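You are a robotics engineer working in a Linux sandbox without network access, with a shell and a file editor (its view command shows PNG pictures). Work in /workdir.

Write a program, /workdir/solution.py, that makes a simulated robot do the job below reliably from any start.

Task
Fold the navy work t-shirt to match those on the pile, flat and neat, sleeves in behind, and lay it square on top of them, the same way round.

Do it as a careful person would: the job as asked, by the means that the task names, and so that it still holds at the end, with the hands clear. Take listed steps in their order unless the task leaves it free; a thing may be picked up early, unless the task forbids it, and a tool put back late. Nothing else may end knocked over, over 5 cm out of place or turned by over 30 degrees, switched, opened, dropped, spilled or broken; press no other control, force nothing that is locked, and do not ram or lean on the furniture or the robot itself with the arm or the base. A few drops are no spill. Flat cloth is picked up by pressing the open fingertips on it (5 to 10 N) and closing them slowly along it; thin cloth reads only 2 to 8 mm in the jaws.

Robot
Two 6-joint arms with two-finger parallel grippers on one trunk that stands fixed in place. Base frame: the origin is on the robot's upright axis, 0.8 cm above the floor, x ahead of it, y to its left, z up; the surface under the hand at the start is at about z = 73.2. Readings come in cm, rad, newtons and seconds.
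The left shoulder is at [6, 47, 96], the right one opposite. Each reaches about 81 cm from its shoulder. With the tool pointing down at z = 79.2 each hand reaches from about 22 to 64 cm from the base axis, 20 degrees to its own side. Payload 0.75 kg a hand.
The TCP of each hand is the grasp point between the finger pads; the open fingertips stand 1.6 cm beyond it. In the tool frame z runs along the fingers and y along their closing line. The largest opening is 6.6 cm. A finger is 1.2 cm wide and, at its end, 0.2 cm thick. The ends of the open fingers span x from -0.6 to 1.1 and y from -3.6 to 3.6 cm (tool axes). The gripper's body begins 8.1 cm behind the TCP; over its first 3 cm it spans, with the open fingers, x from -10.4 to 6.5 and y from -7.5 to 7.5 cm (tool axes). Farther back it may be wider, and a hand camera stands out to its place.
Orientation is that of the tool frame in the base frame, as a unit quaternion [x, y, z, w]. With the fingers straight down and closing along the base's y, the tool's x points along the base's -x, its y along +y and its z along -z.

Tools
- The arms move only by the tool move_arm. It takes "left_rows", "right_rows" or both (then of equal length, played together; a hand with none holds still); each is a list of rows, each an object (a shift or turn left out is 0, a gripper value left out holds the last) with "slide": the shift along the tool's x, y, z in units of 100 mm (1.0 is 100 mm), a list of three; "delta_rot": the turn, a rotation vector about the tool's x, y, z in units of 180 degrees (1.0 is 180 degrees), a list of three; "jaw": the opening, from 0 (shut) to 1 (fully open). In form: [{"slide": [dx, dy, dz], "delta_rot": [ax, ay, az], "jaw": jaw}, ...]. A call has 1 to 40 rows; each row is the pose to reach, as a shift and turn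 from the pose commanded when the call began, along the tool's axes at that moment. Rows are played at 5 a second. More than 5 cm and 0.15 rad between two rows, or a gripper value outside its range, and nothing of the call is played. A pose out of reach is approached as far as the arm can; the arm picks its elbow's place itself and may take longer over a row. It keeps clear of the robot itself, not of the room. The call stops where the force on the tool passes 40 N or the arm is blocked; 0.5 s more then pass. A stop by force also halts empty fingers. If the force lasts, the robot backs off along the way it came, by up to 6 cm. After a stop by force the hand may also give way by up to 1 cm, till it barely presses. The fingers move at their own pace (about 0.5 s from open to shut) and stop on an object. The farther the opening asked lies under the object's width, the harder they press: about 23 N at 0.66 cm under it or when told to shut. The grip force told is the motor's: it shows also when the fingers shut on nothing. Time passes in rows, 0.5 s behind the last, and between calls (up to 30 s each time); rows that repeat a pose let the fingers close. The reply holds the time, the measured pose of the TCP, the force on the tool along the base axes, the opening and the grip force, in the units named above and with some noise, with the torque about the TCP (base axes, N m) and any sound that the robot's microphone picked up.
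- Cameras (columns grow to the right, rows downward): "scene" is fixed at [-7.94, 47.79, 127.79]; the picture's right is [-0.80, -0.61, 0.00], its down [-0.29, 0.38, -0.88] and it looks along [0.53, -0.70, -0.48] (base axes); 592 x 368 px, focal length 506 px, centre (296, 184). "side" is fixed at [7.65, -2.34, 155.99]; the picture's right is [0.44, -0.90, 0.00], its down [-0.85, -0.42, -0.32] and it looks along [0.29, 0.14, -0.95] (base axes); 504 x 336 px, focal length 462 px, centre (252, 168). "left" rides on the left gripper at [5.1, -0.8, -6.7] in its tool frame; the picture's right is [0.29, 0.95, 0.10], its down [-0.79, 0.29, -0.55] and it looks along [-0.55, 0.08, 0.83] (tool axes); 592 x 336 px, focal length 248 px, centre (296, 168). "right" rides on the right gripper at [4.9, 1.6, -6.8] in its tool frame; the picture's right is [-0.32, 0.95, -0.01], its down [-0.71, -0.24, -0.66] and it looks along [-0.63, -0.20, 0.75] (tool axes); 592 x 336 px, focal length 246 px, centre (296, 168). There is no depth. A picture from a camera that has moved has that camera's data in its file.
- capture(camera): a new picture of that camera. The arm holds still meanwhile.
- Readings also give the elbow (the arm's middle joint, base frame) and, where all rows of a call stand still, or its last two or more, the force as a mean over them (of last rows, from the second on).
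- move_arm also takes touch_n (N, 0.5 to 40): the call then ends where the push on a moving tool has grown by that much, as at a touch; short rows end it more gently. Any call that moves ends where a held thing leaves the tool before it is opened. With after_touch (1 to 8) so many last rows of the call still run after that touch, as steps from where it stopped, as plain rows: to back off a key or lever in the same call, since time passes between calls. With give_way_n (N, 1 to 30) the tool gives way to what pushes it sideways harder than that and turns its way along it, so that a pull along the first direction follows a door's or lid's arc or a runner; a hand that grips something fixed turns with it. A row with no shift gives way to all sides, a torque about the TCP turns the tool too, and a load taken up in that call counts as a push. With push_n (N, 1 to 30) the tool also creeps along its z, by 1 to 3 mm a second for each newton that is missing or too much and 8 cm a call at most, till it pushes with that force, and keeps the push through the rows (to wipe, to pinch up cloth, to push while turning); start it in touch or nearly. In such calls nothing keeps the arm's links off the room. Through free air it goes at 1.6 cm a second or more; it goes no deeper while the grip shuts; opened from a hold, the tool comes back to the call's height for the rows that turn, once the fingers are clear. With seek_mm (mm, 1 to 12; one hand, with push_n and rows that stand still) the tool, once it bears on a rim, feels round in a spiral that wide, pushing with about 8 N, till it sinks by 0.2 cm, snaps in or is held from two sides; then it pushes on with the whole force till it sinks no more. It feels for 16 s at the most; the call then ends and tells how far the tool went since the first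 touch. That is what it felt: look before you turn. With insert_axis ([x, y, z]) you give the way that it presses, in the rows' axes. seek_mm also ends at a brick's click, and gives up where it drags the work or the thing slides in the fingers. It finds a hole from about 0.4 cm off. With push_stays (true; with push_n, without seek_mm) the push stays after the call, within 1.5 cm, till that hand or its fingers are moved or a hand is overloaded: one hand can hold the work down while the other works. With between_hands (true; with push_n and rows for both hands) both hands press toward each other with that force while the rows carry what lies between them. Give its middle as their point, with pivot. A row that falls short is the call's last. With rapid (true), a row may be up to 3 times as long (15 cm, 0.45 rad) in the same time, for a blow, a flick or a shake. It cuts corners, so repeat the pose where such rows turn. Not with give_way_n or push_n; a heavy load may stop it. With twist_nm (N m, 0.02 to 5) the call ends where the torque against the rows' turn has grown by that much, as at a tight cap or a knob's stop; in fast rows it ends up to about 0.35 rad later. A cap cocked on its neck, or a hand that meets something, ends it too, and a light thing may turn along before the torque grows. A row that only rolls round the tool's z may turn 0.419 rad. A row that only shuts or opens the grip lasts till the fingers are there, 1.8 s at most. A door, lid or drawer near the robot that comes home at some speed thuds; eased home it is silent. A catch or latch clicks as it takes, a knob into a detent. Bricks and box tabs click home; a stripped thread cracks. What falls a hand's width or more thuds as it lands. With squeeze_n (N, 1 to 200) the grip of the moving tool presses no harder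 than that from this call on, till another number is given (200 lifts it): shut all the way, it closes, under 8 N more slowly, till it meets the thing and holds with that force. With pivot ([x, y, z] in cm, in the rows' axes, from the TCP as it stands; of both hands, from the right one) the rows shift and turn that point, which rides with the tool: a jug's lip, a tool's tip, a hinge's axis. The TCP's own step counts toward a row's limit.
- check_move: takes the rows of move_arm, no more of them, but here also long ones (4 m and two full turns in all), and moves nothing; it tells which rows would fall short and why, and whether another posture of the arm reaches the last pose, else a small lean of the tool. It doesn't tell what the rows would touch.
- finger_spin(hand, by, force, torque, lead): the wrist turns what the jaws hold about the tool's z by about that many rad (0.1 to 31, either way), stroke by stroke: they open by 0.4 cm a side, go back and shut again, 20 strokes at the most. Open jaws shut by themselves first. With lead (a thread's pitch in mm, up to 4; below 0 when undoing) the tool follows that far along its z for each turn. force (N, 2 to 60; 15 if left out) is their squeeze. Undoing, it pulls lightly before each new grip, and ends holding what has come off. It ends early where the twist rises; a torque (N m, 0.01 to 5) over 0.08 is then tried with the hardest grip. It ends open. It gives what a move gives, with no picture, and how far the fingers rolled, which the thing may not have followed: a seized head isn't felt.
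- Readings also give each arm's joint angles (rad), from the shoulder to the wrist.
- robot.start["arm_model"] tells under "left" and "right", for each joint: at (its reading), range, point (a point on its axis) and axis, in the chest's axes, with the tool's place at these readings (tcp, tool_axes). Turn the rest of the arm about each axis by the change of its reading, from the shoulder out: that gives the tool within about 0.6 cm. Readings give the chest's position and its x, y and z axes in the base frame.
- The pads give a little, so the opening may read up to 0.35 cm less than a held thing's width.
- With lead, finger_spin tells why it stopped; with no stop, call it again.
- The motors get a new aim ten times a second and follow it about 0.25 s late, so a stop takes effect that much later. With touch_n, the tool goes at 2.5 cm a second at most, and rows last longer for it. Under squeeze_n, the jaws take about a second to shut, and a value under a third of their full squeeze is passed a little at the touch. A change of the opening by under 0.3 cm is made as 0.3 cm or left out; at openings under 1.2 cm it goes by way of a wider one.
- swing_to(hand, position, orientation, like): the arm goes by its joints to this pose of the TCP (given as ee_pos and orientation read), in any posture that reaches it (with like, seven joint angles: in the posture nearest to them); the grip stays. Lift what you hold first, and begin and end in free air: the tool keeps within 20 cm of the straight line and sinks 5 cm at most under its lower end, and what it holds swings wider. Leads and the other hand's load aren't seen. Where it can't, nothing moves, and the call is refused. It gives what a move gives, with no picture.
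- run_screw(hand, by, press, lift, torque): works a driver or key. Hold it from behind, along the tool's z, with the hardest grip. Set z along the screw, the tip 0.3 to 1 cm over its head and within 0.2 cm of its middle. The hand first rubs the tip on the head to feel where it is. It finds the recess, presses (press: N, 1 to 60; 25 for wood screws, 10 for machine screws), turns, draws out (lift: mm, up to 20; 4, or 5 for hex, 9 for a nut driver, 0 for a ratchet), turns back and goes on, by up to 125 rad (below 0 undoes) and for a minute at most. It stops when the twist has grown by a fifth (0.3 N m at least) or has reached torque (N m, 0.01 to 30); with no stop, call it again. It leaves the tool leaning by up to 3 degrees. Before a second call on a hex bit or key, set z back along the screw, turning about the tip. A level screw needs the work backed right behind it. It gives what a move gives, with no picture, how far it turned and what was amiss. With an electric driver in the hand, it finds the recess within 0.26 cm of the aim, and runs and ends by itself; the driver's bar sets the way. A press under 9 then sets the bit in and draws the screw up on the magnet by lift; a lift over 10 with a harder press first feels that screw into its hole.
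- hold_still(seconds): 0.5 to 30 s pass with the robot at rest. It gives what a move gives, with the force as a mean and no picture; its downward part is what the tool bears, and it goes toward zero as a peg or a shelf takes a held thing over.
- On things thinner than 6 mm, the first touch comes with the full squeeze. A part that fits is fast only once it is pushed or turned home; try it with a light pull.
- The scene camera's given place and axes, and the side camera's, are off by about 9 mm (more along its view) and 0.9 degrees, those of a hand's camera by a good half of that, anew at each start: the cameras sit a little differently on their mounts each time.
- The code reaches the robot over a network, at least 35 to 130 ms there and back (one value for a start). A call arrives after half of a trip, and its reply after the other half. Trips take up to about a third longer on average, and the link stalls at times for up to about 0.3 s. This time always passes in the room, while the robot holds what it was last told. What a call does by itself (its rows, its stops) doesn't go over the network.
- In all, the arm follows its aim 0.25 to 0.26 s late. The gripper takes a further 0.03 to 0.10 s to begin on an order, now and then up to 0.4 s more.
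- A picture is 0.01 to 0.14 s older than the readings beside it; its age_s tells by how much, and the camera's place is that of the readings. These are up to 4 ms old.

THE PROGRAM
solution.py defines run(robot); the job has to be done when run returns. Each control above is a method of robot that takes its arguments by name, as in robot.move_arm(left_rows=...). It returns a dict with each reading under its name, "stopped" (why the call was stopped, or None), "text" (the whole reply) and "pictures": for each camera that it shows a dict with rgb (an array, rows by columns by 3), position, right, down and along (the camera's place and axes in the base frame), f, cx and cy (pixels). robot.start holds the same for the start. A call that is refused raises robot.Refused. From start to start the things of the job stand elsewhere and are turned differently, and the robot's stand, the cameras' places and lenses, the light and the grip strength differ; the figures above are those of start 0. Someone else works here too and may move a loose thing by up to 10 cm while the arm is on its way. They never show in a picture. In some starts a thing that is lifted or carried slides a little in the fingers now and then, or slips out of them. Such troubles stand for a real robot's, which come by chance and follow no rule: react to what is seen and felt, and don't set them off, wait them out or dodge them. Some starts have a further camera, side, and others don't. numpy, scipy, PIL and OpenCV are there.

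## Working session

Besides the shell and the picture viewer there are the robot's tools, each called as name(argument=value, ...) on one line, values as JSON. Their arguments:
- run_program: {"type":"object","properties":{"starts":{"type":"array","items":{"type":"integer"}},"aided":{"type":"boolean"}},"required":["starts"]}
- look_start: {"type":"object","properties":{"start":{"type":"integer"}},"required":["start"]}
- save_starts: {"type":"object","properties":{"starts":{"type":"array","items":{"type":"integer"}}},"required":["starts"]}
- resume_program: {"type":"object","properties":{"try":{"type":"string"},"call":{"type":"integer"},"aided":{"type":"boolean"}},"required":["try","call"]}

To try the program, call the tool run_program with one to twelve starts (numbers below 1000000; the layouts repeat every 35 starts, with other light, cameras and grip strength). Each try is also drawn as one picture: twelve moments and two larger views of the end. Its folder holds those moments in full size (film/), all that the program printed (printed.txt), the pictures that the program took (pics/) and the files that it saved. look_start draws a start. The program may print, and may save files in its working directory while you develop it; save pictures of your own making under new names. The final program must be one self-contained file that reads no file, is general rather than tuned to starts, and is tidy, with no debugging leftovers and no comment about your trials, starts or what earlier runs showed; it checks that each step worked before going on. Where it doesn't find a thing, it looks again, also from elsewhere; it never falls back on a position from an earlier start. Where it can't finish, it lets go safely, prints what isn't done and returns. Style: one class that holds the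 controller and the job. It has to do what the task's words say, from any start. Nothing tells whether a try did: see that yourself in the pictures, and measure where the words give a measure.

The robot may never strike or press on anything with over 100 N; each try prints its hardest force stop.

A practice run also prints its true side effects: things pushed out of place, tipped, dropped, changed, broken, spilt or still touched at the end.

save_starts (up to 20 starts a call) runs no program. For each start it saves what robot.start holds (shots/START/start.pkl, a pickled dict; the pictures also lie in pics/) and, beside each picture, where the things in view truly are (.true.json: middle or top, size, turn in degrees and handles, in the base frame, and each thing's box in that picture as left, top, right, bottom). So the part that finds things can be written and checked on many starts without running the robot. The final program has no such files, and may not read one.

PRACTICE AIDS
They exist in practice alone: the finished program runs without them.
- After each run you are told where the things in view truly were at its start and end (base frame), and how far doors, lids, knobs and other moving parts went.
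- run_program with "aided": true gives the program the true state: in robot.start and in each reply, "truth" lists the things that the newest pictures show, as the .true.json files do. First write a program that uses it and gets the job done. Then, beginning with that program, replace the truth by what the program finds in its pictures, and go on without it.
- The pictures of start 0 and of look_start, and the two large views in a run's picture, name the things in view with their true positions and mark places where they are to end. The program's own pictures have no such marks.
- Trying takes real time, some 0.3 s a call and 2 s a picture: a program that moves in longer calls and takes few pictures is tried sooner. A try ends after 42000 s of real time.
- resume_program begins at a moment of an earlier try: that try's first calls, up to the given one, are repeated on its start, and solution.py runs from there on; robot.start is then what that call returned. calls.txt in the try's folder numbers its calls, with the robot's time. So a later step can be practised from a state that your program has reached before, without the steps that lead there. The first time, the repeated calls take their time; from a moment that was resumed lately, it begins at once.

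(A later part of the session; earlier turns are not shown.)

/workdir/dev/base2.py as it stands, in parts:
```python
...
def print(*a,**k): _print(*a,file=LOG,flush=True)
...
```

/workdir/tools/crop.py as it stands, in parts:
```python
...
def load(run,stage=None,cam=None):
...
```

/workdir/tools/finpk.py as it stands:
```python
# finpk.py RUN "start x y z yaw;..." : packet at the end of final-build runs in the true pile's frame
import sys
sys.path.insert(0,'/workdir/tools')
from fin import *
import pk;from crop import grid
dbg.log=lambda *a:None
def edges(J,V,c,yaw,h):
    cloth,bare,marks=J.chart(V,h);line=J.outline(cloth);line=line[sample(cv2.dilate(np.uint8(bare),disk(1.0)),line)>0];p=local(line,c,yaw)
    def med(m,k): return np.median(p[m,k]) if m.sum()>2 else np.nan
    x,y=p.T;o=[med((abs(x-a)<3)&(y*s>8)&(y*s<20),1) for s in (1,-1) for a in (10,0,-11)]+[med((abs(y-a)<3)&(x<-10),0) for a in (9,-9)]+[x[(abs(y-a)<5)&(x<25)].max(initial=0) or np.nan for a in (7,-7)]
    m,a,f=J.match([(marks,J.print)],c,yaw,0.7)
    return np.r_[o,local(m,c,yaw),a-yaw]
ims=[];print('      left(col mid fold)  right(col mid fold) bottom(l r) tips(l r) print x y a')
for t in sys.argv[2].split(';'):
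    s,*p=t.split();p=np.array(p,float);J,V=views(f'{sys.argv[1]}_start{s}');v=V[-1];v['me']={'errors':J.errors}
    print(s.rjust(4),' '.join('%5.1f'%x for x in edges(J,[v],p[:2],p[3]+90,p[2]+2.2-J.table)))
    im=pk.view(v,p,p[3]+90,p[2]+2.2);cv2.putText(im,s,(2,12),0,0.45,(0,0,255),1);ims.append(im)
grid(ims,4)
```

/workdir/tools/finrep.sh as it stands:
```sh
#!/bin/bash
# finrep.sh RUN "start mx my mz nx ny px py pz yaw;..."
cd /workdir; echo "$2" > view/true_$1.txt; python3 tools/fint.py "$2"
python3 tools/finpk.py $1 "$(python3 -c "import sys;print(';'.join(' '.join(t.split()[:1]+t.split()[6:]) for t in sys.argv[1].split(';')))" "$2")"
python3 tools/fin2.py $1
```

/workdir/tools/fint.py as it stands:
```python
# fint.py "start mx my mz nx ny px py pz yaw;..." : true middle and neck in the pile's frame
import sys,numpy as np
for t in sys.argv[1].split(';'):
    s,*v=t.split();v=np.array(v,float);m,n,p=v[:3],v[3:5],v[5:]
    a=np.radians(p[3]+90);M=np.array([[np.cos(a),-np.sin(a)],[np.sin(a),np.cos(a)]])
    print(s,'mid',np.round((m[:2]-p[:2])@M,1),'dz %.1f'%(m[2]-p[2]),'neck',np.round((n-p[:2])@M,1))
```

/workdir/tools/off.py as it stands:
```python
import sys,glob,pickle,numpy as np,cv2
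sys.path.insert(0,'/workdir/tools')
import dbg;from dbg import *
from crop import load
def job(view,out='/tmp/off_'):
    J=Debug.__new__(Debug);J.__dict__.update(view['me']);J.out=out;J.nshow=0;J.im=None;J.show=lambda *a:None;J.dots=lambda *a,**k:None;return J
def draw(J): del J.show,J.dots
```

```bash
cd /workdir && tools/finrep.sh 091 "544 48.5 -41.4 79.7 66.8 -45.6 49.0 -41.3 77.6 -106;545 55.1 -36.1 78.3 73.3 -40.2 56.5 -36.0 76.1 -107;546 49.5 -51.0 79.7 68.0 -54.1 49.1 -50.8 77.6 -96;547 47.3 -29.3 78.2 66.4 -31.2 47.0 -29.9 76.0 -91;548 45.4 -45.6 78.2 62.2 -52.4 46.2 -44.6 76.0 -110;550 46.4 -34.4 79.9 64.5 -29.4 47.3 -33.6 77.7 -80;551 39.5 -40.5 79.5 57.9 -39.0 40.9 -40.0 77.2 -88;552 57.1 -43.3 78.2 74.8 -46.6 57.8 -42.7 76.0 -99;553 52.3 -54.1 79.4 70.8 -46.9 53.0 -53.4 77.2 -71;554 46.1 -37.4 79.2 64.0 -35.5 46.3 -37.7 77.1 -82;555 45.8 -41.2 78.5 63.5 -46.2 46.4 -41.5 76.4 -104"
```

```text
544 mid [-0.5 -0.2] dz 2.1 neck [18.3  0.8]
545 mid [-1.3 -0.5] dz 2.2 neck [17.3  0.9]
546 mid [ 0.4 -0.2] dz 2.1 neck [19.1 -1.3]
547 mid [0.3 0.6] dz 2.2 neck [19.4 -1. ]
548 mid [-0.4 -1.2] dz 2.2 neck [17.7 -1.9]
550 mid [-1.  -0.6] dz 2.2 neck [17.7  1.1]
551 mid [-1.4 -0.5] dz 2.3 neck [17.   0.4]
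552 mid [-0.6 -0.7] dz 2.2 neck [17.4 -1.2]
553 mid [-0.9 -0.4] dz 2.2 neck [18.9  0.4]
554 mid [-0.2  0.3] dz 2.1 neck [17.8 -0.3]
555 mid [-0.7  0.1] dz 2.1 neck [17.7 -0.4]
      left(col mid fold)  right(col mid fold) bottom(l r) tips(l r) print x y a
 544  14.9   nan  13.7 -13.9 -13.7 -14.2 -17.7 -17.3  18.2  18.0   2.2   0.5   5.1
 545  14.2  13.6   nan -14.3 -14.1 -13.8 -17.9 -17.7  18.8  18.1   1.7   1.0  -0.1
 546   nan  14.2  14.0 -14.1 -14.1 -14.1 -17.5 -17.7  18.0  17.6   3.7  -0.3   0.9
 547  15.0  15.0  14.1 -14.2 -13.9 -13.3 -17.1 -17.6  21.2  17.8   3.2   0.4  -3.3
 548  12.5  12.3  11.8 -14.9 -15.3 -15.4 -16.1 -17.6  17.8  17.3   1.8  -1.6  -3.2
 550  13.8   nan  12.6 -13.8 -13.6 -14.7 -18.4 -17.3  19.1  18.8   2.5   1.9   3.7
 551  13.8  13.3  12.9 -14.9 -14.2 -14.4 -17.7 -17.8  19.4  18.8   2.4   0.7  -0.9
 552  13.8  13.4  12.6 -14.5 -14.4 -14.0 -17.8 -18.3  18.2  16.8   0.8   0.1  -1.7
 553   nan  13.7  13.5 -14.8 -13.9 -13.8 -18.4 -17.7  18.4  19.1   3.3   0.6   1.3
 554   nan   nan  13.9 -13.0 -12.5 -12.6 -18.3 -18.9  16.7  17.0   1.8   2.5  -3.6
 555  14.8  13.7  13.3 -13.9 -13.9 -13.9 -18.6 -18.0  17.6  17.5   2.3  -0.4   5.0
091_start549 Setback('the pile is not in sight')
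091_start545 Setback('the print is not in sight')
start size edge L | sh(print frame) w0 | dock | bottom top beyond px py pa miss
544  35.7  27.8  25.2  28.3 |  10.3 -13.7 -17.9 -11.9 |  -2.4  -0.8  -0.7 | -18.7  17.6   1.5   1.9   0.7   1.9  -0.6 |
546  36.2  27.8  17.0  27.5 |   9.5 -13.5 -17.8 -11.6 |  -2.2   0.0  -1.9 | -16.0  18.3   1.7   3.4  -0.1  -5.8   1.2 | -15.9  18.0   1.7   3.2   0.2  -1.3   1.1 |
547  36.0  27.9  20.6  28.3 |   9.9 -13.8 -18.2 -11.6 |  -2.9  -0.2   1.8 | -16.4  18.9   3.0   2.7   0.8  -0.9   1.2 |
548  36.0  27.8  25.7  27.6 |  10.8 -13.4 -16.8 -12.2 |  -3.1  -0.7   1.5 | -18.2  16.5   1.2   1.3  -0.7  -2.1  -0.9 |
550  35.5  27.8  18.6  27.0 |   7.9 -13.6 -18.9 -11.1 |  -1.3   1.9   1.8 | -18.1  18.7   1.6   1.9   2.6   2.1   0.3 |
551  36.2  28.0  18.1  27.4 |   9.9 -13.5 -17.4 -11.6 |   0.6  -0.2   7.7 | -17.5  18.2   1.1   1.8   1.6  -0.2   0.4 |
552  35.8  27.7  26.5  27.7 |  10.8 -13.6 -16.8 -11.6 |  -3.6   0.4   1.9 | -17.1  17.5   1.1   0.9   0.3  -4.2   0.2 |
553  36.3  28.1  27.4  29.5 |  10.6 -13.6 -18.9 -12.3 |   0.3  -0.1  -1.5 | -18.4  17.7   0.9   2.5   1.2  -1.1  -0.3 |
554  35.7  27.5  19.1  26.8 |   9.7 -13.5 -17.1 -12.0 |   1.9  -0.7   6.9 | -16.3  17.8   1.7   2.4   2.2  -2.5   0.7 |
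555  36.0  27.8  24.5  28.6 |   9.0 -13.6 -19.5 -11.6 |  -2.6  -0.6   2.8 | -18.4  16.9   1.4   2.3   0.1   3.7  -0.7 |
```

View /workdir/view/a.png

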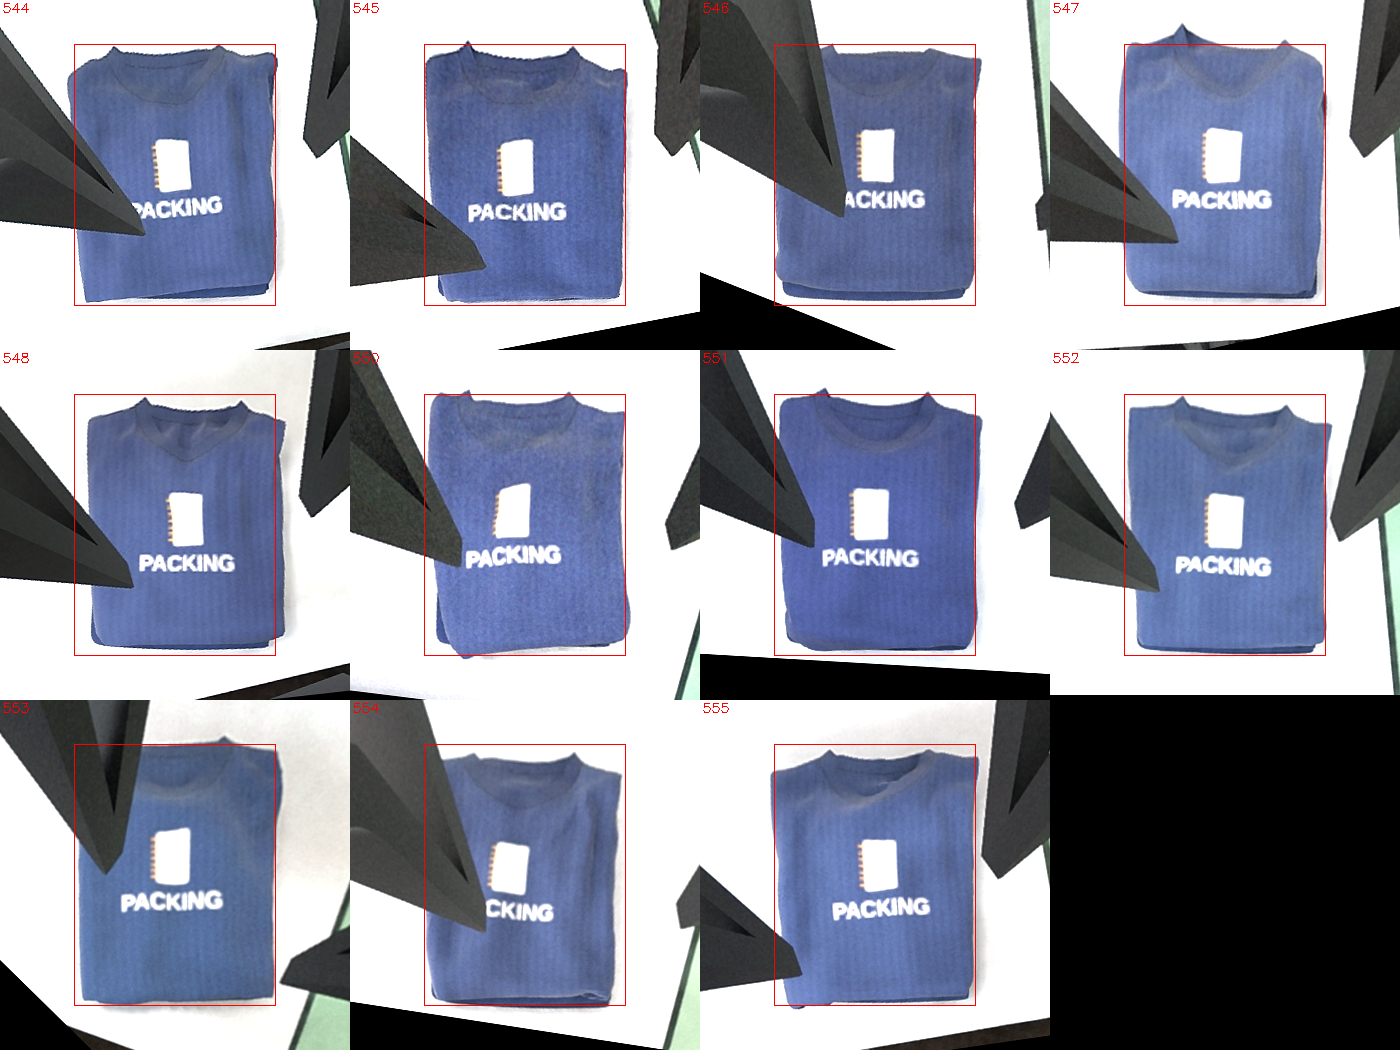

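```bash
cd /workdir && ls runs/091_start547 runs/091_start547/film && ls runs/091_start547/pics | tail -20 && cat tools/finpk.py && cat tools/finseq.py
```

```text
runs/091_start547:
cal.pkl
calls.txt
film
film.png
pics
printed.txt
solution.py

runs/091_start547/film:
00_0s.png
01_14s.png
02_31s.png
03_51s.png
04_68s.png
05_87s.png
06_98s.png
07_119s.png
08_143s.png
09_172s.png
10_213s.png
11_249s.png
123_right.json
123_right.png
129_right.json
129_right.png
133_left.json
133_left.png
134_right.json
134_right.png
137_right.json
137_right.png
165_right.json
165_right.png
167_right.json
167_right.png
174_right.json
174_right.png
180_right.json
180_right.png
186_right.json
186_right.png
# finpk.py RUN "start x y z yaw;..." : packet at the end of final-build runs in the true pile's frame
import sys
sys.path.insert(0,'/workdir/tools')
from fin import *
import pk;from crop import grid
dbg.log=lambda *a:None
def edges(J,V,c,yaw,h):
    cloth,bare,marks=J.chart(V,h);line=J.outline(cloth);line=line[sample(cv2.dilate(np.uint8(bare),disk(1.0)),line)>0];p=local(line,c,yaw)
    def med(m,k): return np.median(p[m,k]) if m.sum()>2 else np.nan
    x,y=p.T;o=[med((abs(x-a)<3)&(y*s>8)&(y*s<20),1) for s in (1,-1) for a in (10,0,-11)]+[med((abs(y-a)<3)&(x<-10),0) for a in (9,-9)]+[x[(abs(y-a)<5)&(x<25)].max(initial=0) or np.nan for a in (7,-7)]
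    m,a,f=J.match([(marks,J.print)],c,yaw,0.7)
    return np.r_[o,local(m,c,yaw),a-yaw]
ims=[];print('      left(col mid fold)  right(col mid fold) bottom(l r) tips(l r) print x y a')
for t in sys.argv[2].split(';'):
    s,*p=t.split();p=np.array(p,float);J,V=views(f'{sys.argv[1]}_start{s}');v=V[-1];v['me']={'errors':J.errors}
    print(s.rjust(4),' '.join('%5.1f'%x for x in edges(J,[v],p[:2],p[3]+90,p[2]+2.2-J.table)))
    im=pk.view(v,p,p[3]+90,p[2]+2.2);cv2.putText(im,s,(2,12),0,0.45,(0,0,255),1);ims.append(im)
grid(ims,4)
# finseq.py COLS RUN_START ... : packet at the check and after each push back, each in its own frame
import sys
sys.path.insert(0,'/workdir/tools')
from finsh import *
import pk
O=pickle.load(open('/workdir/view/fin2.pkl','rb'));ims=[];C=int(sys.argv[1])
for a in sys.argv[2:]:
    r=a.replace('_','_start');J,V=views(r);o=O[r];N={v['n']:v for v in V};J.pile=o['dock'];I=o['I'][-1];row=[]
    J.learn_print([N[n] for n in I],J.height+1.5)
    def show(v):
        v['me']={'errors':J.errors};im=pk.view(v,*J.pile,J.table+5.2);cv2.putText(im,f"{a} {v['n']} {J.pile[1]:.0f}",(2,12),0,0.45,(0,0,255),1);row.append(im)
    show(N[I[0]])
    for v in V:
        if v['n']>I[-1]:
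            J.pile=max((J.match_pile([v],*arc(J.pile,J.home,t)) for t in (0.35,0.7,1)),key=lambda m:m[2])[:2];show(v)
    ims+=(row+[0*row[0]]*C)[:C]
grid(ims,C)
```

View /workdir/runs/091_start547/film.png

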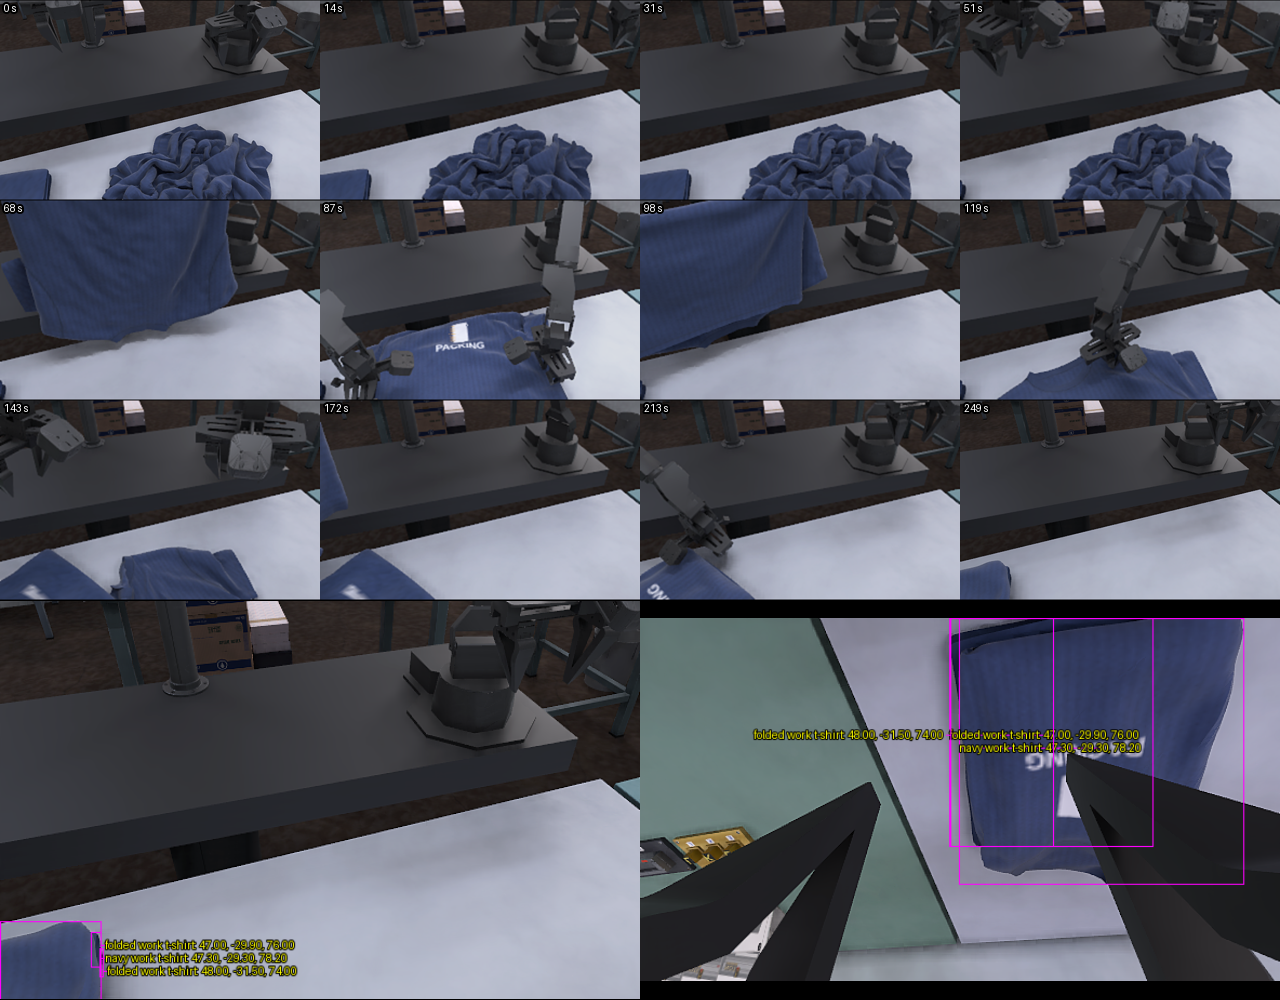

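```bash
cd /workdir && cmp solution.py old/final_089.py && python3 tools/finseq.py 4 091_547 091_548 091_554
```

```text
(no output)
```

View /workdir/view/a.png

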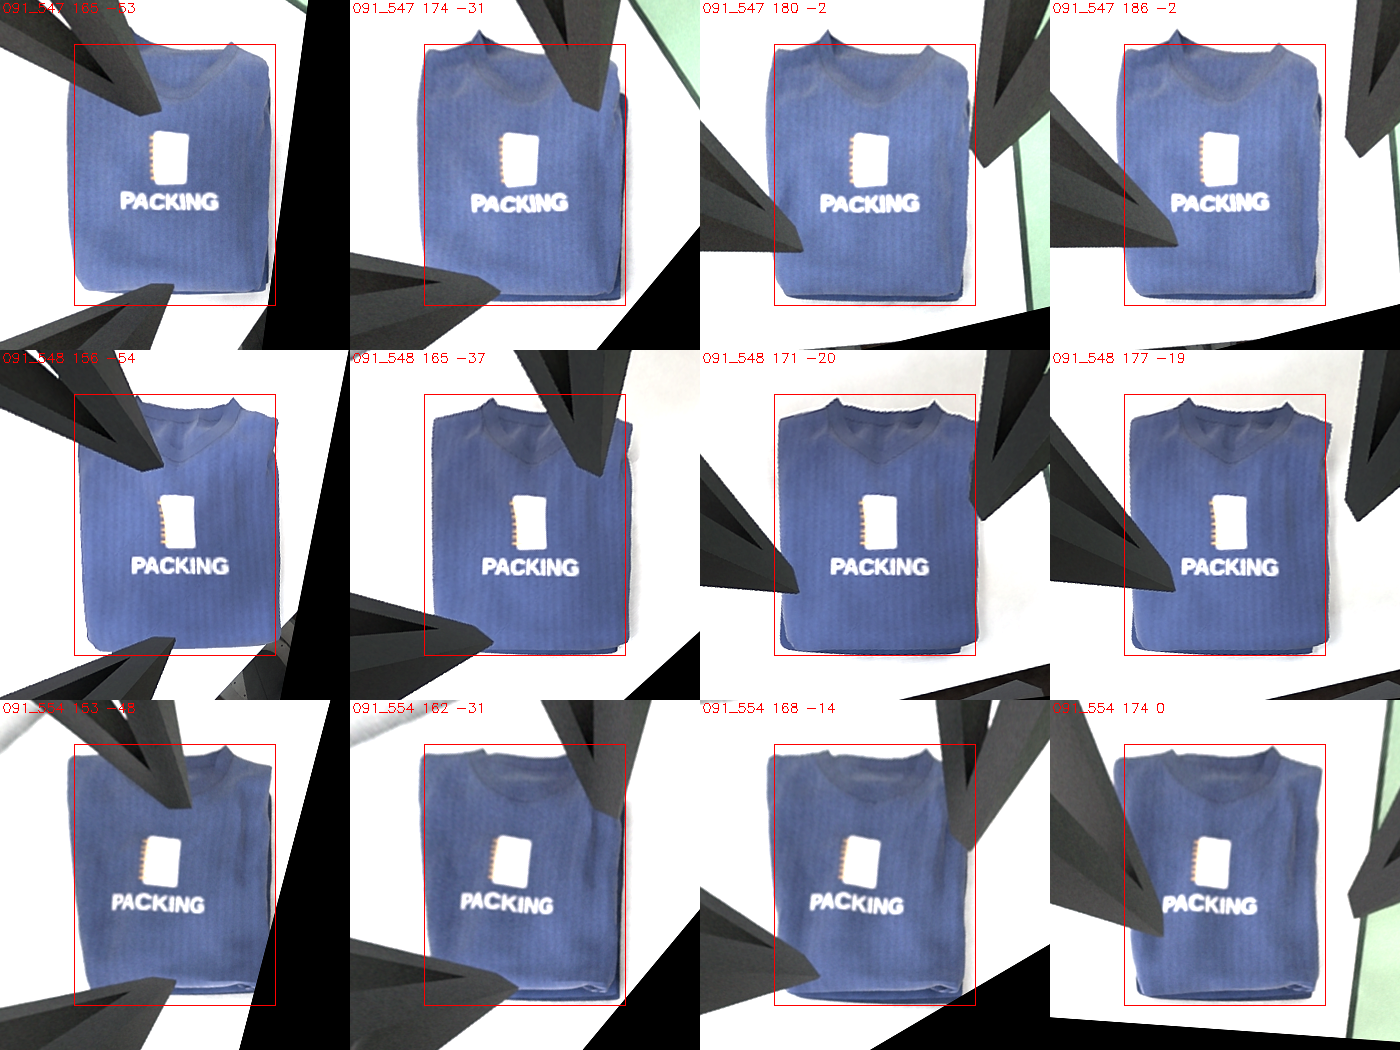

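```bash
cd /workdir; cat tools/fin2.py; cat tools/finchk.py; cat tools/fin.py; python3 - <<'E'
import pickle
O=pickle.load(open('/workdir/view/fin2.pkl','rb'))
print(len(O));k=list(O)[-1];print(k,O[k].keys())
E
```

```text
# fin2.py RUNS : per-try measures of final-build runs (from 082 on)
import sys
sys.path.insert(0,'/workdir/tools')
from finsh import *
from multiprocessing import Pool
def one(r):
  try:
    J,V=views(r)
    B,A,D,R=stages(V);o=dict(r=r,size=J.size,home=J.home,edge=J.edge(8))
    neck,axis=np.array([32.,-5.]),14.;corner=offset(neck,axis,35.5,HEM/2)
    J.pile=(np.array([45,-48.]),0.)
    o['sh'],o['L'],inw=J.fold_line(B,neck,axis,corner);o['pose']=J.shoulder(B,neck,axis)[1]
    o['w0'],o['w1']=J.fold_end(B,corner,inw),J.fold_end(A,corner,inw);o['inw']=inw
    J.pile=J.match_pile([D],*DOCK)[:2];o['dock']=J.pile
    I=[R[i:i+2] for i in range(1,len(R)-1) if R[i+1]['n']==R[i]['n']+2 and R[i]['n']-R[i-1]['n']>8];o['calls']=I[0][0]['n']-R[0]['n'];o['ins']=[];o['I']=[[v['n'] for v in i] for i in I];o['D']=D['n']
    for vs in I:
        cloth,bare,marks=J.chart(vs,J.height+1.5);line=J.free_rim(cloth,bare,J.pile);ahead,left=line.T
        e=ahead[(abs(left-8.5)<3)&(ahead<-8)],ahead[(abs(left-10)<1.5)&(ahead>8)]
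        m,a,f=J.match([(marks,J.print)],*J.pile,0.7)
        o['ins'].append([*map(np.median,e),(abs(line)-J.size/2).max(),*local(m,*J.pile),a-J.pile[1]])
    return o
  except Exception as e: print(r,repr(e));return None
if __name__=='__main__':
    rs=[os.path.basename(d) for a in sys.argv[1:] for d in sorted(glob.glob(f'/workdir/runs/{a}_start*'))]
    f='/workdir/view/fin2.pkl';O=pickle.load(open(f,'rb')) if os.path.exists(f) else {}
    with Pool(4) as P:
        for o in P.imap(one,[r for r in rs if r not in O]):
            if o: O[o['r']]=o
    pickle.dump(O,open(f,'wb'))
    print('start size edge L | sh(print frame) w0 | dock | bottom top beyond px py pa miss')
    for r in rs:
        if r not in O: continue
        o=O[r];F=lambda v:' '.join('%5.1f'%x for x in v)
        print(r[-3:],F([*o['size'],o['edge'],o['L']]),'|',F(local([o['sh'],o['w0']],*o['pose']).ravel()),'|',F([*(o['dock'][0]-DOCK[0]),o['dock'][1]-DOCK[1]]),'|',*[F([*i,(i[0]+i[1])/2])+' |' for i in o['ins']])
# finchk.py RUN_START:dockpic:pic,pic,... : top views in the docked pile's frame
import sys
sys.path.insert(0,'/workdir/tools')
from fin import *
import pk;from crop import grid
dbg.log=lambda *a:None
ims=[]
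for a in sys.argv[2:]:
    r,d,ps=a.split(':');J,V=views(r.replace('_','_start'));N={v['n']:v for v in V}
    m,an,f=J.match_pile([N[int(d)]],*DOCK);print(r,m,an,f,J.size)
    for p in ps.split(','):
        v=N[int(p)];v['me']={'errors':J.errors}
        im=pk.view(v,m,an,J.table+(3.7 if int(p)<=int(d)+9 else 5.2));cv2.putText(im,r+' '+p,(2,12),0,0.45,(0,0,255),1);ims.append(im)
grid(ims,int(sys.argv[1]))
# views of a final-build run, recalibrated offline (needs shots/START/start.pkl or any start for the mount)
import sys,glob,json,pickle,os
sys.path.insert(0,'/workdir/tools')
from off import *
def views(run):
    s=run.split('start')[1];st=pickle.load(open(f'/workdir/shots/{s}/start.pkl','rb'))
    J=Debug.__new__(Debug);J.state=st;J.errors=np.zeros(44);J.table=74.;J.sent={h:J.reading(h) for h in HANDS}
    J.out='/tmp/off_';J.nshow=0;J.im=None;J.stage='x';J.show=lambda *a:None;J.dots=lambda *a,**k:None
    M={}
    for h in HANDS:
        p=st['pictures'][h];tip,A=J.reading(h);C=np.array([p['right'],p['down'],p['along']]).T;M[h]=C.T@A,C.T@(tip-np.array(p['position']))
    V=[]
    for f in sorted(glob.glob(f'/workdir/runs/{run}/pics/*.png')):
        n,cam=os.path.basename(f)[:-4].split('_')
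        if n=='000':continue
        v=json.load(open(f[:-3]+'json'));v['rgb']=cv2.imread(f)[...,::-1].copy();v['position']=np.array(v['position']);v['n']=int(n);v['cam']=cam
        v['levers']=np.zeros((6,44))
        if cam in HANDS:
            C=np.array([v['right'],v['down'],v['along']]).T
            v['levers'][:,ERRORS[cam]]=levers(cam,v['position']+C@M[cam][1],C@M[cam][0],v['position'])
        else: v['levers'][:,ERRORS[cam]]=FIXED_DOUBT
        V.append(v)
    H=[v for v in V if v['cam'] in HANDS];F=[v for v in V if v['cam'] not in HANDS]
    c=f'/workdir/runs/{run}/cal.pkl'
    if os.path.exists(c): J.errors,J.table=pickle.load(open(c,'rb'))
    else: assert J.calibrate(H[:14]+F[:2]);pickle.dump((J.errors,J.table),open(c,'wb'))
    J.edge=J.find_edge(H[:14]);J.measure_pile(H[1:2]+H[8:14]);J.home=J.pile;J.height=3.7;J.learn_print(H[1:2]+H[8:14],3.7);J.centre_on_print()
    return J,H[14:]
58
091_start555 dict_keys(['r', 'size', 'home', 'edge', 'sh', 'L', 'pose', 'w0', 'w1', 'inw', 'dock', 'calls', 'ins', 'I', 'D'])
```

```bash
cd /workdir && python3 tools/fin2.py 082 084 087 089 091 2>&1 | cut -c1-4,52-200; python3 - <<'E'
import pickle
O=pickle.load(open('/workdir/view/fin2.pkl','rb'))
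for k in O:
    if k[-3:] in ('535','527','504','547','525','518'): print(k,O[k]['D'],O[k]['I'])
E
```

```text
091_
091_
startom top beyond px py pa miss
496 .6 |  -1.1  -1.4   6.8 | -17.8  17.2   1.0   1.8   1.4   2.5  -0.3 |
497 .5 |  -2.4   0.2   1.9 | -19.4  17.8   1.6   2.8   1.3   1.7  -0.8 |
498 .2 |  -2.1   0.2   3.7 | -17.2  18.1   1.7   2.3   1.1  -1.4   0.4 |
499 .5 |   1.2   1.5   8.4 | -18.5  16.8   1.8   1.7   2.3  -4.7  -0.8 |
500 .1 |   2.0   0.3   6.7 | -19.0  17.2   1.0   2.3   3.1  -2.4  -0.9 |
501 .7 |  -3.2   0.4   3.3 | -19.1  17.4   1.5   0.8   1.8  -3.8  -0.8 |
502 .0 |   1.8   1.7   8.4 | -17.5  18.8   1.4   3.7   1.3  -0.0   0.7 |
503 .1 |  -1.8  -0.2   0.1 | -18.3  16.9   1.5   1.0   1.4  -0.4  -0.7 |
504 .2 |  -1.2  -1.5   2.5 | -18.3  16.4   1.2   0.7   2.3  -0.5  -0.9 |
505 .9 |  -2.2   0.3   2.0 | -17.0  19.2   2.0   2.3   1.5  -3.2   1.1 |
506 .3 |   0.9  -2.5   6.7 | -18.0  17.1   0.8   1.6   0.5  -0.2  -0.5 |
507 .5 |  -3.4   0.6   2.6 | -18.2  16.5   1.2   1.5   0.1  -1.3  -0.8 |
508 .6 |  -1.8   0.2   2.1 | -17.9  17.7   0.8   2.1   1.8  -0.8  -0.1 |
509 .4 |  -2.9   0.4   1.9 | -18.1  18.0   0.7   2.1   0.6   0.0  -0.1 |
510 .7 |  -2.9  -0.5   2.5 | -17.0  19.5   1.4   3.6   0.2  -4.8   1.3 |
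511 .9 |  -1.8   0.4  -3.3 | -18.6  17.2   1.1   1.6   1.3  -2.0  -0.7 |
512 .9 |  -2.9   0.3   2.0 | -18.5  17.3   0.7   1.8   1.5   0.8  -0.6 |
513 .2 |  -3.1  -0.5   1.6 | -18.9  17.5   1.0   0.2   1.6  -0.5  -0.7 |
514 .0 |  -2.5  -1.2   3.3 | -18.2  17.6   1.5   1.9   1.9  -0.3  -0.3 |
515 .9 |  -1.3   1.8   2.1 | -17.1  18.4   1.2   3.0   1.8   1.2   0.6 |
516 .8 |   0.8   0.5   4.8 | -17.6  18.5   1.8   2.7   1.7  -1.9   0.5 |
517 .6 |  -1.8  -0.3   1.9 | -17.6  17.9   1.0   1.1   1.4  -1.4   0.1 |
518 .9 |  -0.8  -0.2  -0.7 | -20.5  16.9   2.6  -0.4   2.2   3.9  -1.8 |
519 .9 |  -2.4   0.2   2.0 | -20.3  17.3   2.4   1.8   1.5  -1.0  -1.5 |
520 .0 |  -2.7  -0.7   2.4 | -17.9  17.3   1.6   2.1   1.4  -4.3  -0.3 |
521 .5 |  -3.1   0.1   2.5 | -18.0  16.4   1.8   1.1   0.6  -3.1  -0.8 |
522 .1 |   0.6  -0.4   7.2 | -18.2  16.7   1.2   1.9   1.1   2.5  -0.8 |
523 .9 |   1.2   0.4   7.5 | -18.2  15.9   1.6   1.9   0.4   3.2  -1.1 |
524 .9 |   2.2  -2.7   6.2 | -18.9  16.1   1.2   1.0   0.9   0.4  -1.4 |
525 .1 |  -1.4  -1.2   3.5 | -17.6  16.6   1.5   1.6   2.0  -2.0  -0.5 |
526 .8 |  -0.9   2.6   2.1 | -18.2  17.0   0.7   1.1   2.2   1.2  -0.6 |
527 .8 |   2.2   1.2  13.8 | -16.6  17.1   1.6   2.6  -0.3   1.0   0.3 |
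528 .7 |   1.6   0.3   8.4 | -17.6  18.7   1.1   3.0   1.6  -0.3   0.6 |
529 .6 |  -3.2   0.0   2.4 | -18.7  16.7   1.0   0.5   0.6   0.9  -1.0 |
530 .3 |  -2.5  -0.5  -0.9 | -19.5  17.6   2.2   2.5   2.3  -0.3  -1.0 |
531 .1 |  -1.2  -1.8   3.6 | -18.4  16.8   1.2   1.6   1.2   4.2  -0.8 |
532 .8 |   1.6   0.3  10.0 | -17.9  17.1   0.9   1.7   2.4   2.8  -0.4 |
533 .0 |  -0.8   1.4  -2.4 | -17.9  18.1   1.4   2.1   1.3   1.4   0.1 |
534 .4 |  -3.9   0.7   2.5 | -16.9  17.8   1.9   1.8   0.6   1.0   0.4 |
535 .4 |   0.5  -0.1   8.4 | -21.2  17.5   3.1   1.6   0.7  -2.8  -1.8 |
536 .6 |  -2.6   0.3   1.3 | -17.0  17.2   0.8   1.8   1.6   1.0   0.1 |
537 .7 |   1.9   0.8   7.1 | -17.0  17.1   1.6   2.1   1.8   2.6   0.1 |
538 .6 |  -1.6  -0.5   1.2 | -17.7  18.5   1.2   3.4   2.0  -0.9   0.4 |
539 .2 |  -2.5   0.5   5.6 | -17.8  17.7   1.3   1.7   0.8  -1.5  -0.0 |
540 .6 |  -1.8   0.1   2.2 | -16.6  18.2   1.6   2.3  -0.3  -0.7   0.8 |
541 .6 |  -0.8   1.1   3.9 | -17.3  17.9   1.1   1.4   2.0   1.6   0.3 |
542 .8 |  -1.2   1.3   1.6 | -19.3  17.4   1.7   1.1   2.6   1.5  -1.0 |
543 .4 |  -2.0   1.4   1.9 | -18.7  18.0   1.2   1.9   1.9   0.4  -0.4 |
544 .9 |  -2.4  -0.8  -0.7 | -18.7  17.6   1.5   1.9   0.7   1.9  -0.6 |
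546 .6 |  -2.2   0.0  -1.9 | -16.0  18.3   1.7   3.4  -0.1  -5.8   1.2 | -15.9  18.0   1.7   3.2   0.2  -1.3   1.1 |
547 .6 |  -2.9  -0.2   1.8 | -16.4  18.9   3.0   2.7   0.8  -0.9   1.2 |
548 .2 |  -3.1  -0.7   1.5 | -18.2  16.5   1.2   1.3  -0.7  -2.1  -0.9 |
550 .1 |  -1.3   1.9   1.8 | -18.1  18.7   1.6   1.9   2.6   2.1   0.3 |
551 .6 |   0.6  -0.2   7.7 | -17.5  18.2   1.1   1.8   1.6  -0.2   0.4 |
552 .6 |  -3.6   0.4   1.9 | -17.1  17.5   1.1   0.9   0.3  -4.2   0.2 |
553 .3 |   0.3  -0.1  -1.5 | -18.4  17.7   0.9   2.5   1.2  -1.1  -0.3 |
554 .0 |   1.9  -0.7   6.9 | -16.3  17.8   1.7   2.4   2.2  -2.5   0.7 |
555 .6 |  -2.6  -0.6   2.8 | -18.4  16.9   1.4   2.3   0.1   3.7  -0.7 |
082_start504 130 [[162, 164]]
084_start518 127 [[163, 165]]
087_start525 124 [[155, 157]]
087_start527 126 [[159, 161]]
089_start535 112 [[153, 155]]
091_start547 129 [[165, 167]]
```

```bash
cd /workdir && python3 tools/finseq.py 4 089_535 084_518 084_519 && grep -n "" runs/089_start535/calls.txt | sed -n 112,130p | cut -c1-150; grep -n "" runs/091_start547/calls.txt | sed -n 125,140p | cut -c1-150; cat tools/res_tail.py; cat tools/build.sh; cat src/var.json
```

```text
112:112 153.9 s move_arm
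113:113 154.9 s move_arm
114:114 156.1 s move_arm
115:115 159.4 s move_arm
116:116 160.6 s move_arm
117:117 169.3 s move_arm
118:118 170.3 s move_arm
119:119 177.2 s move_arm
120:120 178.5 s move_arm
121:121 184.9 s move_arm
122:122 189.3 s move_arm
123:123 198.0 s move_arm
124:124 201.8 s move_arm
125:125 204.0 s move_arm
126:126 204.1 s capture
127:127 205.4 s move_arm
128:128 205.5 s capture
129:129 207.9 s move_arm
130:130 211.7 s move_arm
125:125 160.6 s move_arm
126:126 161.8 s move_arm
127:127 162.5 s move_arm
128:128 163.3 s move_arm
129:129 171.9 s move_arm
130:130 172.7 s move_arm
131:131 179.6 s move_arm
132:132 180.8 s move_arm
133:133 187.2 s move_arm
134:134 191.3 s move_arm
135:135 200.0 s move_arm
136:136 203.8 s move_arm
137:137 205.9 s move_arm
138:138 206.0 s capture
139:139 207.3 s move_arm
140:140 207.4 s capture

def resumed(robot, run, n):
    import glob
    job = Debug(robot)
    f = [f for f in sorted(glob.glob(f'/workdir/runs/{run}/v/*.pkl')) if int(f.split('/')[-1][:3]) <= n][-1]
    me = pickle.load(open(f, 'rb'))['me']
    for k in ('errors', 'table', 'edge', 'size', 'print', 'height', 'home', 'pile'): setattr(job, k, me[k])
    job.aim = {h: job.amend(h, job.sent[h], 1) for h in HANDS}; job.yaw = {'left': 0., 'right': 30.}
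    for h in HANDS: job.swing(h, (34, 30 * SIDE[h], job.table + 30), attitude(0.), 0.)
    return job

def tell(job):
    job.mark('check'); job.look({'right': offset(*job.pile, -2)}, 44)
    t, p = job.robot.things['navy'], job.robot.things['fold']; P = p['centre'][:2], p['yaw'] + 90
    c = local(np.array(t['corners'])[:, :2], *P); c = c[np.argsort(bearing(c.T) % 360)]
    print(*np.round(c, 1).ravel(), 'neck', *local(t['neck'][:2], *P).round(1), 'hem', *local(np.array(t['own_corners'])[:2, :2], *P).round(1).ravel(), 'top %.1f' % (t['top_z'] - p['centre'][2]), 'pile', *P[0], P[1])
#!/bin/bash
# build.sh [final]
cd /workdir
if [ "$1" = final ]; then cat src/[1-8]_*.py | grep -v '#D$' > solution.py; else cat src/[1-9]_*.py > solution.py; fi
cat src/[1-9]_*.py > /workdir/tools/dbg.py
python3 -m py_compile solution.py
{}
```

View /workdir/view/a.png

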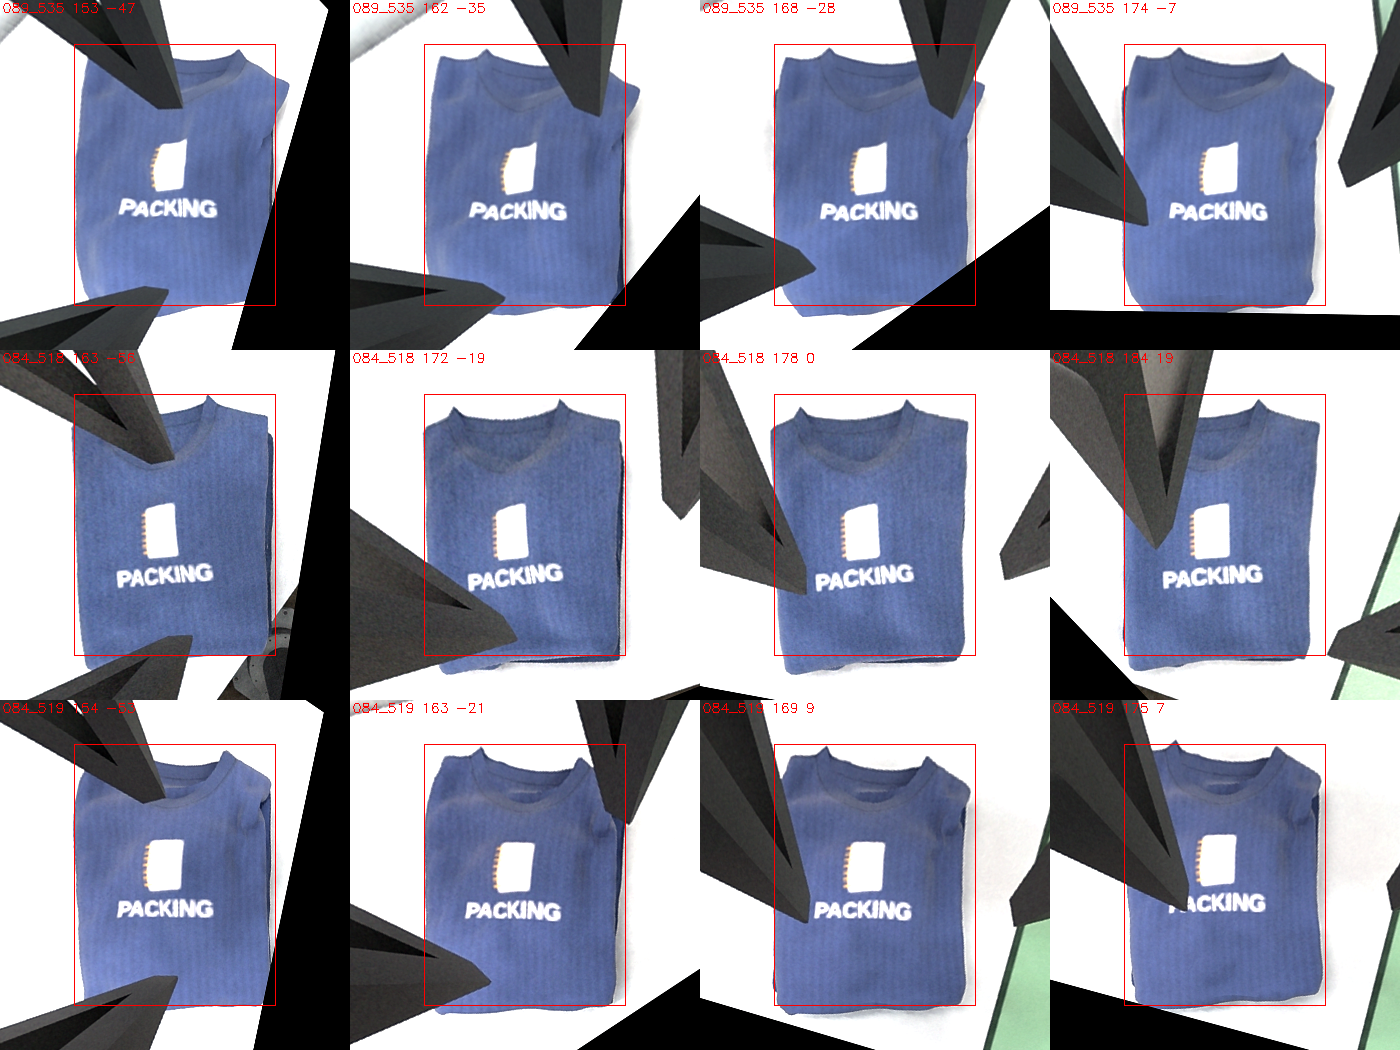

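```bash
cd /workdir && grep -n "def inspect" -A 48 src/5_job.py && sed -n 1,80p src/9_debug.py
```

```text
295:    def inspect(self):
296-        """Checks that the shirt lies on the pile, print up and the same way round, and takes its print for the pile's.
297-
298-        Tells where along the pile its left side begins and ends, how its print is turned against the one last taken,
299-        and how far it stands out at the most.
300-        """
301-        def measure(views):
302-            cloth, bare, marks = self.chart(views, self.height + 1.5)
303-            line = self.free_rim(cloth, bare, self.pile)
304-            ahead, left = line.T
305-            ends = ahead[(abs(left - 8.5) < 3) & (ahead < -8)], ahead[(abs(left - 10) < 1.5) & (ahead > 8)]
306-            middle, angle, fit = self.match([(marks, self.print)], *self.pile, 0.7)
307-            if min(map(len, ends)) < 3 or fit < 0.3 or np.linalg.norm(middle - self.pile[0]) > 5.5:
308-                raise Setback('it does not lie on the pile as the others do')
309-            log('inspect beyond %.1f ends %.1f %.1f fit %.2f angle %.1f' % ((abs(line) - self.size / 2).max(), *map(np.median, ends), fit, angle - self.pile[1]), local(middle, *self.pile)); self.spy('side', 'scene'); self.truth()  #D
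310-            self.learn_print(views, self.height + 1.5)
311-            return *map(np.median, ends), angle - self.pile[1], (abs(line) - self.size / 2).max()
312-
313-        self.mark('check')  #D
314-        return self.search(measure, *({'right': offset(*self.pile, ahead)} for ahead in (-7, 7)))[1]
315-
316-    def tug(self, ahead, shift):
317-        """Pinches the shirt's left side that far along the pile, and draws it along by a good part of shift."""
318-        self.mark('tug')  #D
319-        spot = offset(*self.pile, ahead, self.size[1] / 2 - 1.2)
320-        way = np.sign(shift) * heading(self.pile[1])
321-        goal = spot + 0.55 * abs(shift) * way
322-        log('TUG %.1f %.1f' % (ahead, shift))  #D
323-        self.go({'right': [(*spot, self.height + 10, self.pile[1] + 90), (*spot, self.height + 0.7)]}, jaw=0.7)
324-        self.glide({'right': [self.aim['right']] * 2}, jaw=0, squeeze_n=18)
325-        self.go({'right': [(*spot, self.height + 4), (*goal, self.height + 4), (*goal, self.height + 3)]}, step=2.5)
326-        self.let_go({'right': 0.5 * way})
327-
328-    def square_up(self):
329-        """Pats the shirt flat, and sets it right while it lies askew on the pile."""
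330-        skew = 0.
331-        for last in (False, False, False, True):
332-            self.pat()
333-            bottom, top, turn, beyond = self.inspect()
334-            skew += turn
335-            miss = (bottom + top) / 2 - 10 * np.radians(skew)
336-            if abs(miss) < 1.8 or last:
337-                break
338-            self.tug(top - 4.4 if miss < 0 else bottom + 3.8, -miss)
339-        if beyond > 3:
340-            raise Setback('it stands out beyond the pile')
341-
342-    def stand_back(self, hands=HANDS):
343-        """Opens hands and lifts them clear."""


import os, pickle, time, traceback, json
np.set_printoptions(precision=2, suppress=True, linewidth=160)
LIVE = '/runs/' in os.getcwd() or 'mock' in os.getcwd()
LOG = open('log.txt', 'w') if LIVE else None
def log(*a): print(*a, file=LOG, flush=True)
START = int(os.getcwd().split('start')[-1].split('_')[0]) if 'start' in os.getcwd() else -1
_V = json.load(open('/workdir/src/var.json')) if os.path.exists('/workdir/src/var.json') else {}
VAR = {**_V.get('all', {}), **_V.get(str(START), {})}
def var(name, default): return VAR.get(name, default)


class Tap:
    def __init__(s, robot): s.r = robot; s.start = robot.start; s.Refused = robot.Refused; s.n = 0; s.things = {}; s.see(robot.start)
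    def see(s, r):
        for t in sorted(r.get('truth') or [], key=lambda t: t.get('centre', [0, 0, 0])[2]): s.things[t['name'][:4]] = t
        low = sorted([t for t in r.get('truth') or [] if t['name'][:4] == 'fold'], key=lambda t: t['centre'][2])
        if len(low) > 1: s.things['low'] = low[0]
    def __getattr__(s, k):
        def f(**kw):
            r = getattr(s.r, k)(**kw); s.n += 1; s.see(r); return r
        return f


class Debug(ShirtFolder):
    def __init__(s, robot):
        s.t0 = time.time(); s.views = []; s.nshow = 0; s.stage = ''; s.im = None; s.out = ''
        super().__init__(Tap(robot))
    def mark(s, name):
        s.stage = name; log(f'=== {name} t={s.state["time_s"]:.1f} real={time.time()-s.t0:.0f} #{s.robot.n}')
        if var('stop', '') == name: raise KeyboardInterrupt
    def rep(s, what, hands):
        o = f"[{time.time()-s.t0:5.0f} t={s.state['time_s']:.1f} #{s.robot.n}] {s.state['stopped'] or ''}"
        for h in hands:
            o += f" | {h[0]} {(s.tip(h)-s.table*UP).round(1)} e={(-s.lag(h)).round(1)} ln={np.degrees(np.arccos(min(1,-s.aim[h][1][2,2]))):.0f} F={np.round(s.state[h+'_force']).astype(int)} w={s.state[h+'_gripper_width']}/{s.state[h+'_grip_force']:.0f}"
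        log(' '.join(o.split()))
    def keep(s, view, cam):
        view.update(cam=cam, n=s.robot.n, stage=s.stage, things=dict(s.robot.things))
        os.makedirs('v', exist_ok=True)
        pickle.dump(dict(view={k: v for k, v in view.items() if k != 'rgb'}, me={k: v for k, v in vars(s).items() if k not in ('robot', 'state', 'views', 'im')}), open(f'v/{s.robot.n:03d}_{cam}.pkl', 'wb'))
    def spy(s, *cams):
        for c in cams or ('side',):
            if c in s.robot.start['pictures']: s.shoot(c)
    def truth(s, shirt=1):
        t = s.robot.things.get('navy', {}) if shirt else {}; p = s.robot.things.get('fold', {})
        log('truth', *[f'{k}={t[k]}'.replace(', ', ',') for k in t if k not in ('name', 'box')], 'pile', p.get('centre'), p.get('yaw', -90) + 90, 'low', *s.robot.things.get('low', {}).get('centre', ()), s.robot.things.get('low', {}).get('yaw', -90) + 90)
    def show(s, views, height, cloth, light):
        S = W = 0
        for v in views[-4:]:
            im = s.flatten(v, np.float32(v['rgb']), height); n, l = s.colours(v, height)
            if l.sum() < 50: continue
            w = (n | l) / (1 + (((np.indices(n.shape)[::-1].transpose(1, 2, 0) * CELL + ORIGIN - v['position'][:2]) ** 2).sum(2) / 200)) ** 6 + 1e-9 * (im.sum(2) > 0)
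            S = S + im / np.median(im[l][::9], 0) * w[..., None]; W = W + w
        im = np.uint8(255 * np.clip(1.5 * S / (W + 1e-20)[..., None], 0, 1))[..., ::-1].copy()
        im[cloth & ~ndimage.binary_erosion(cloth)] = (0, 200, 0)
        s.im = im; s.nshow += 1; s.dots([])
    def dots(s, pts, colour=(0, 0, 255), closed=False):
        P = [tuple(np.rint((np.asarray(p)[:2] - ORIGIN) / CELL).astype(int).tolist()) for p in pts]
        if closed: cv2.polylines(s.im, [np.array(P)], True, colour, 1)
        else:
            for p in P: cv2.circle(s.im, p, 2, colour, -1)
        cv2.imwrite(f'{s.out}c{s.nshow:02d}_{s.stage}.png', s.im.transpose(1, 0, 2)[::-1, ::-1])


def run(robot):
    job = Debug(robot); log('VAR', VAR)
    try: job.run()
    except KeyboardInterrupt: pass
    except Exception: log(traceback.format_exc()); raise
```

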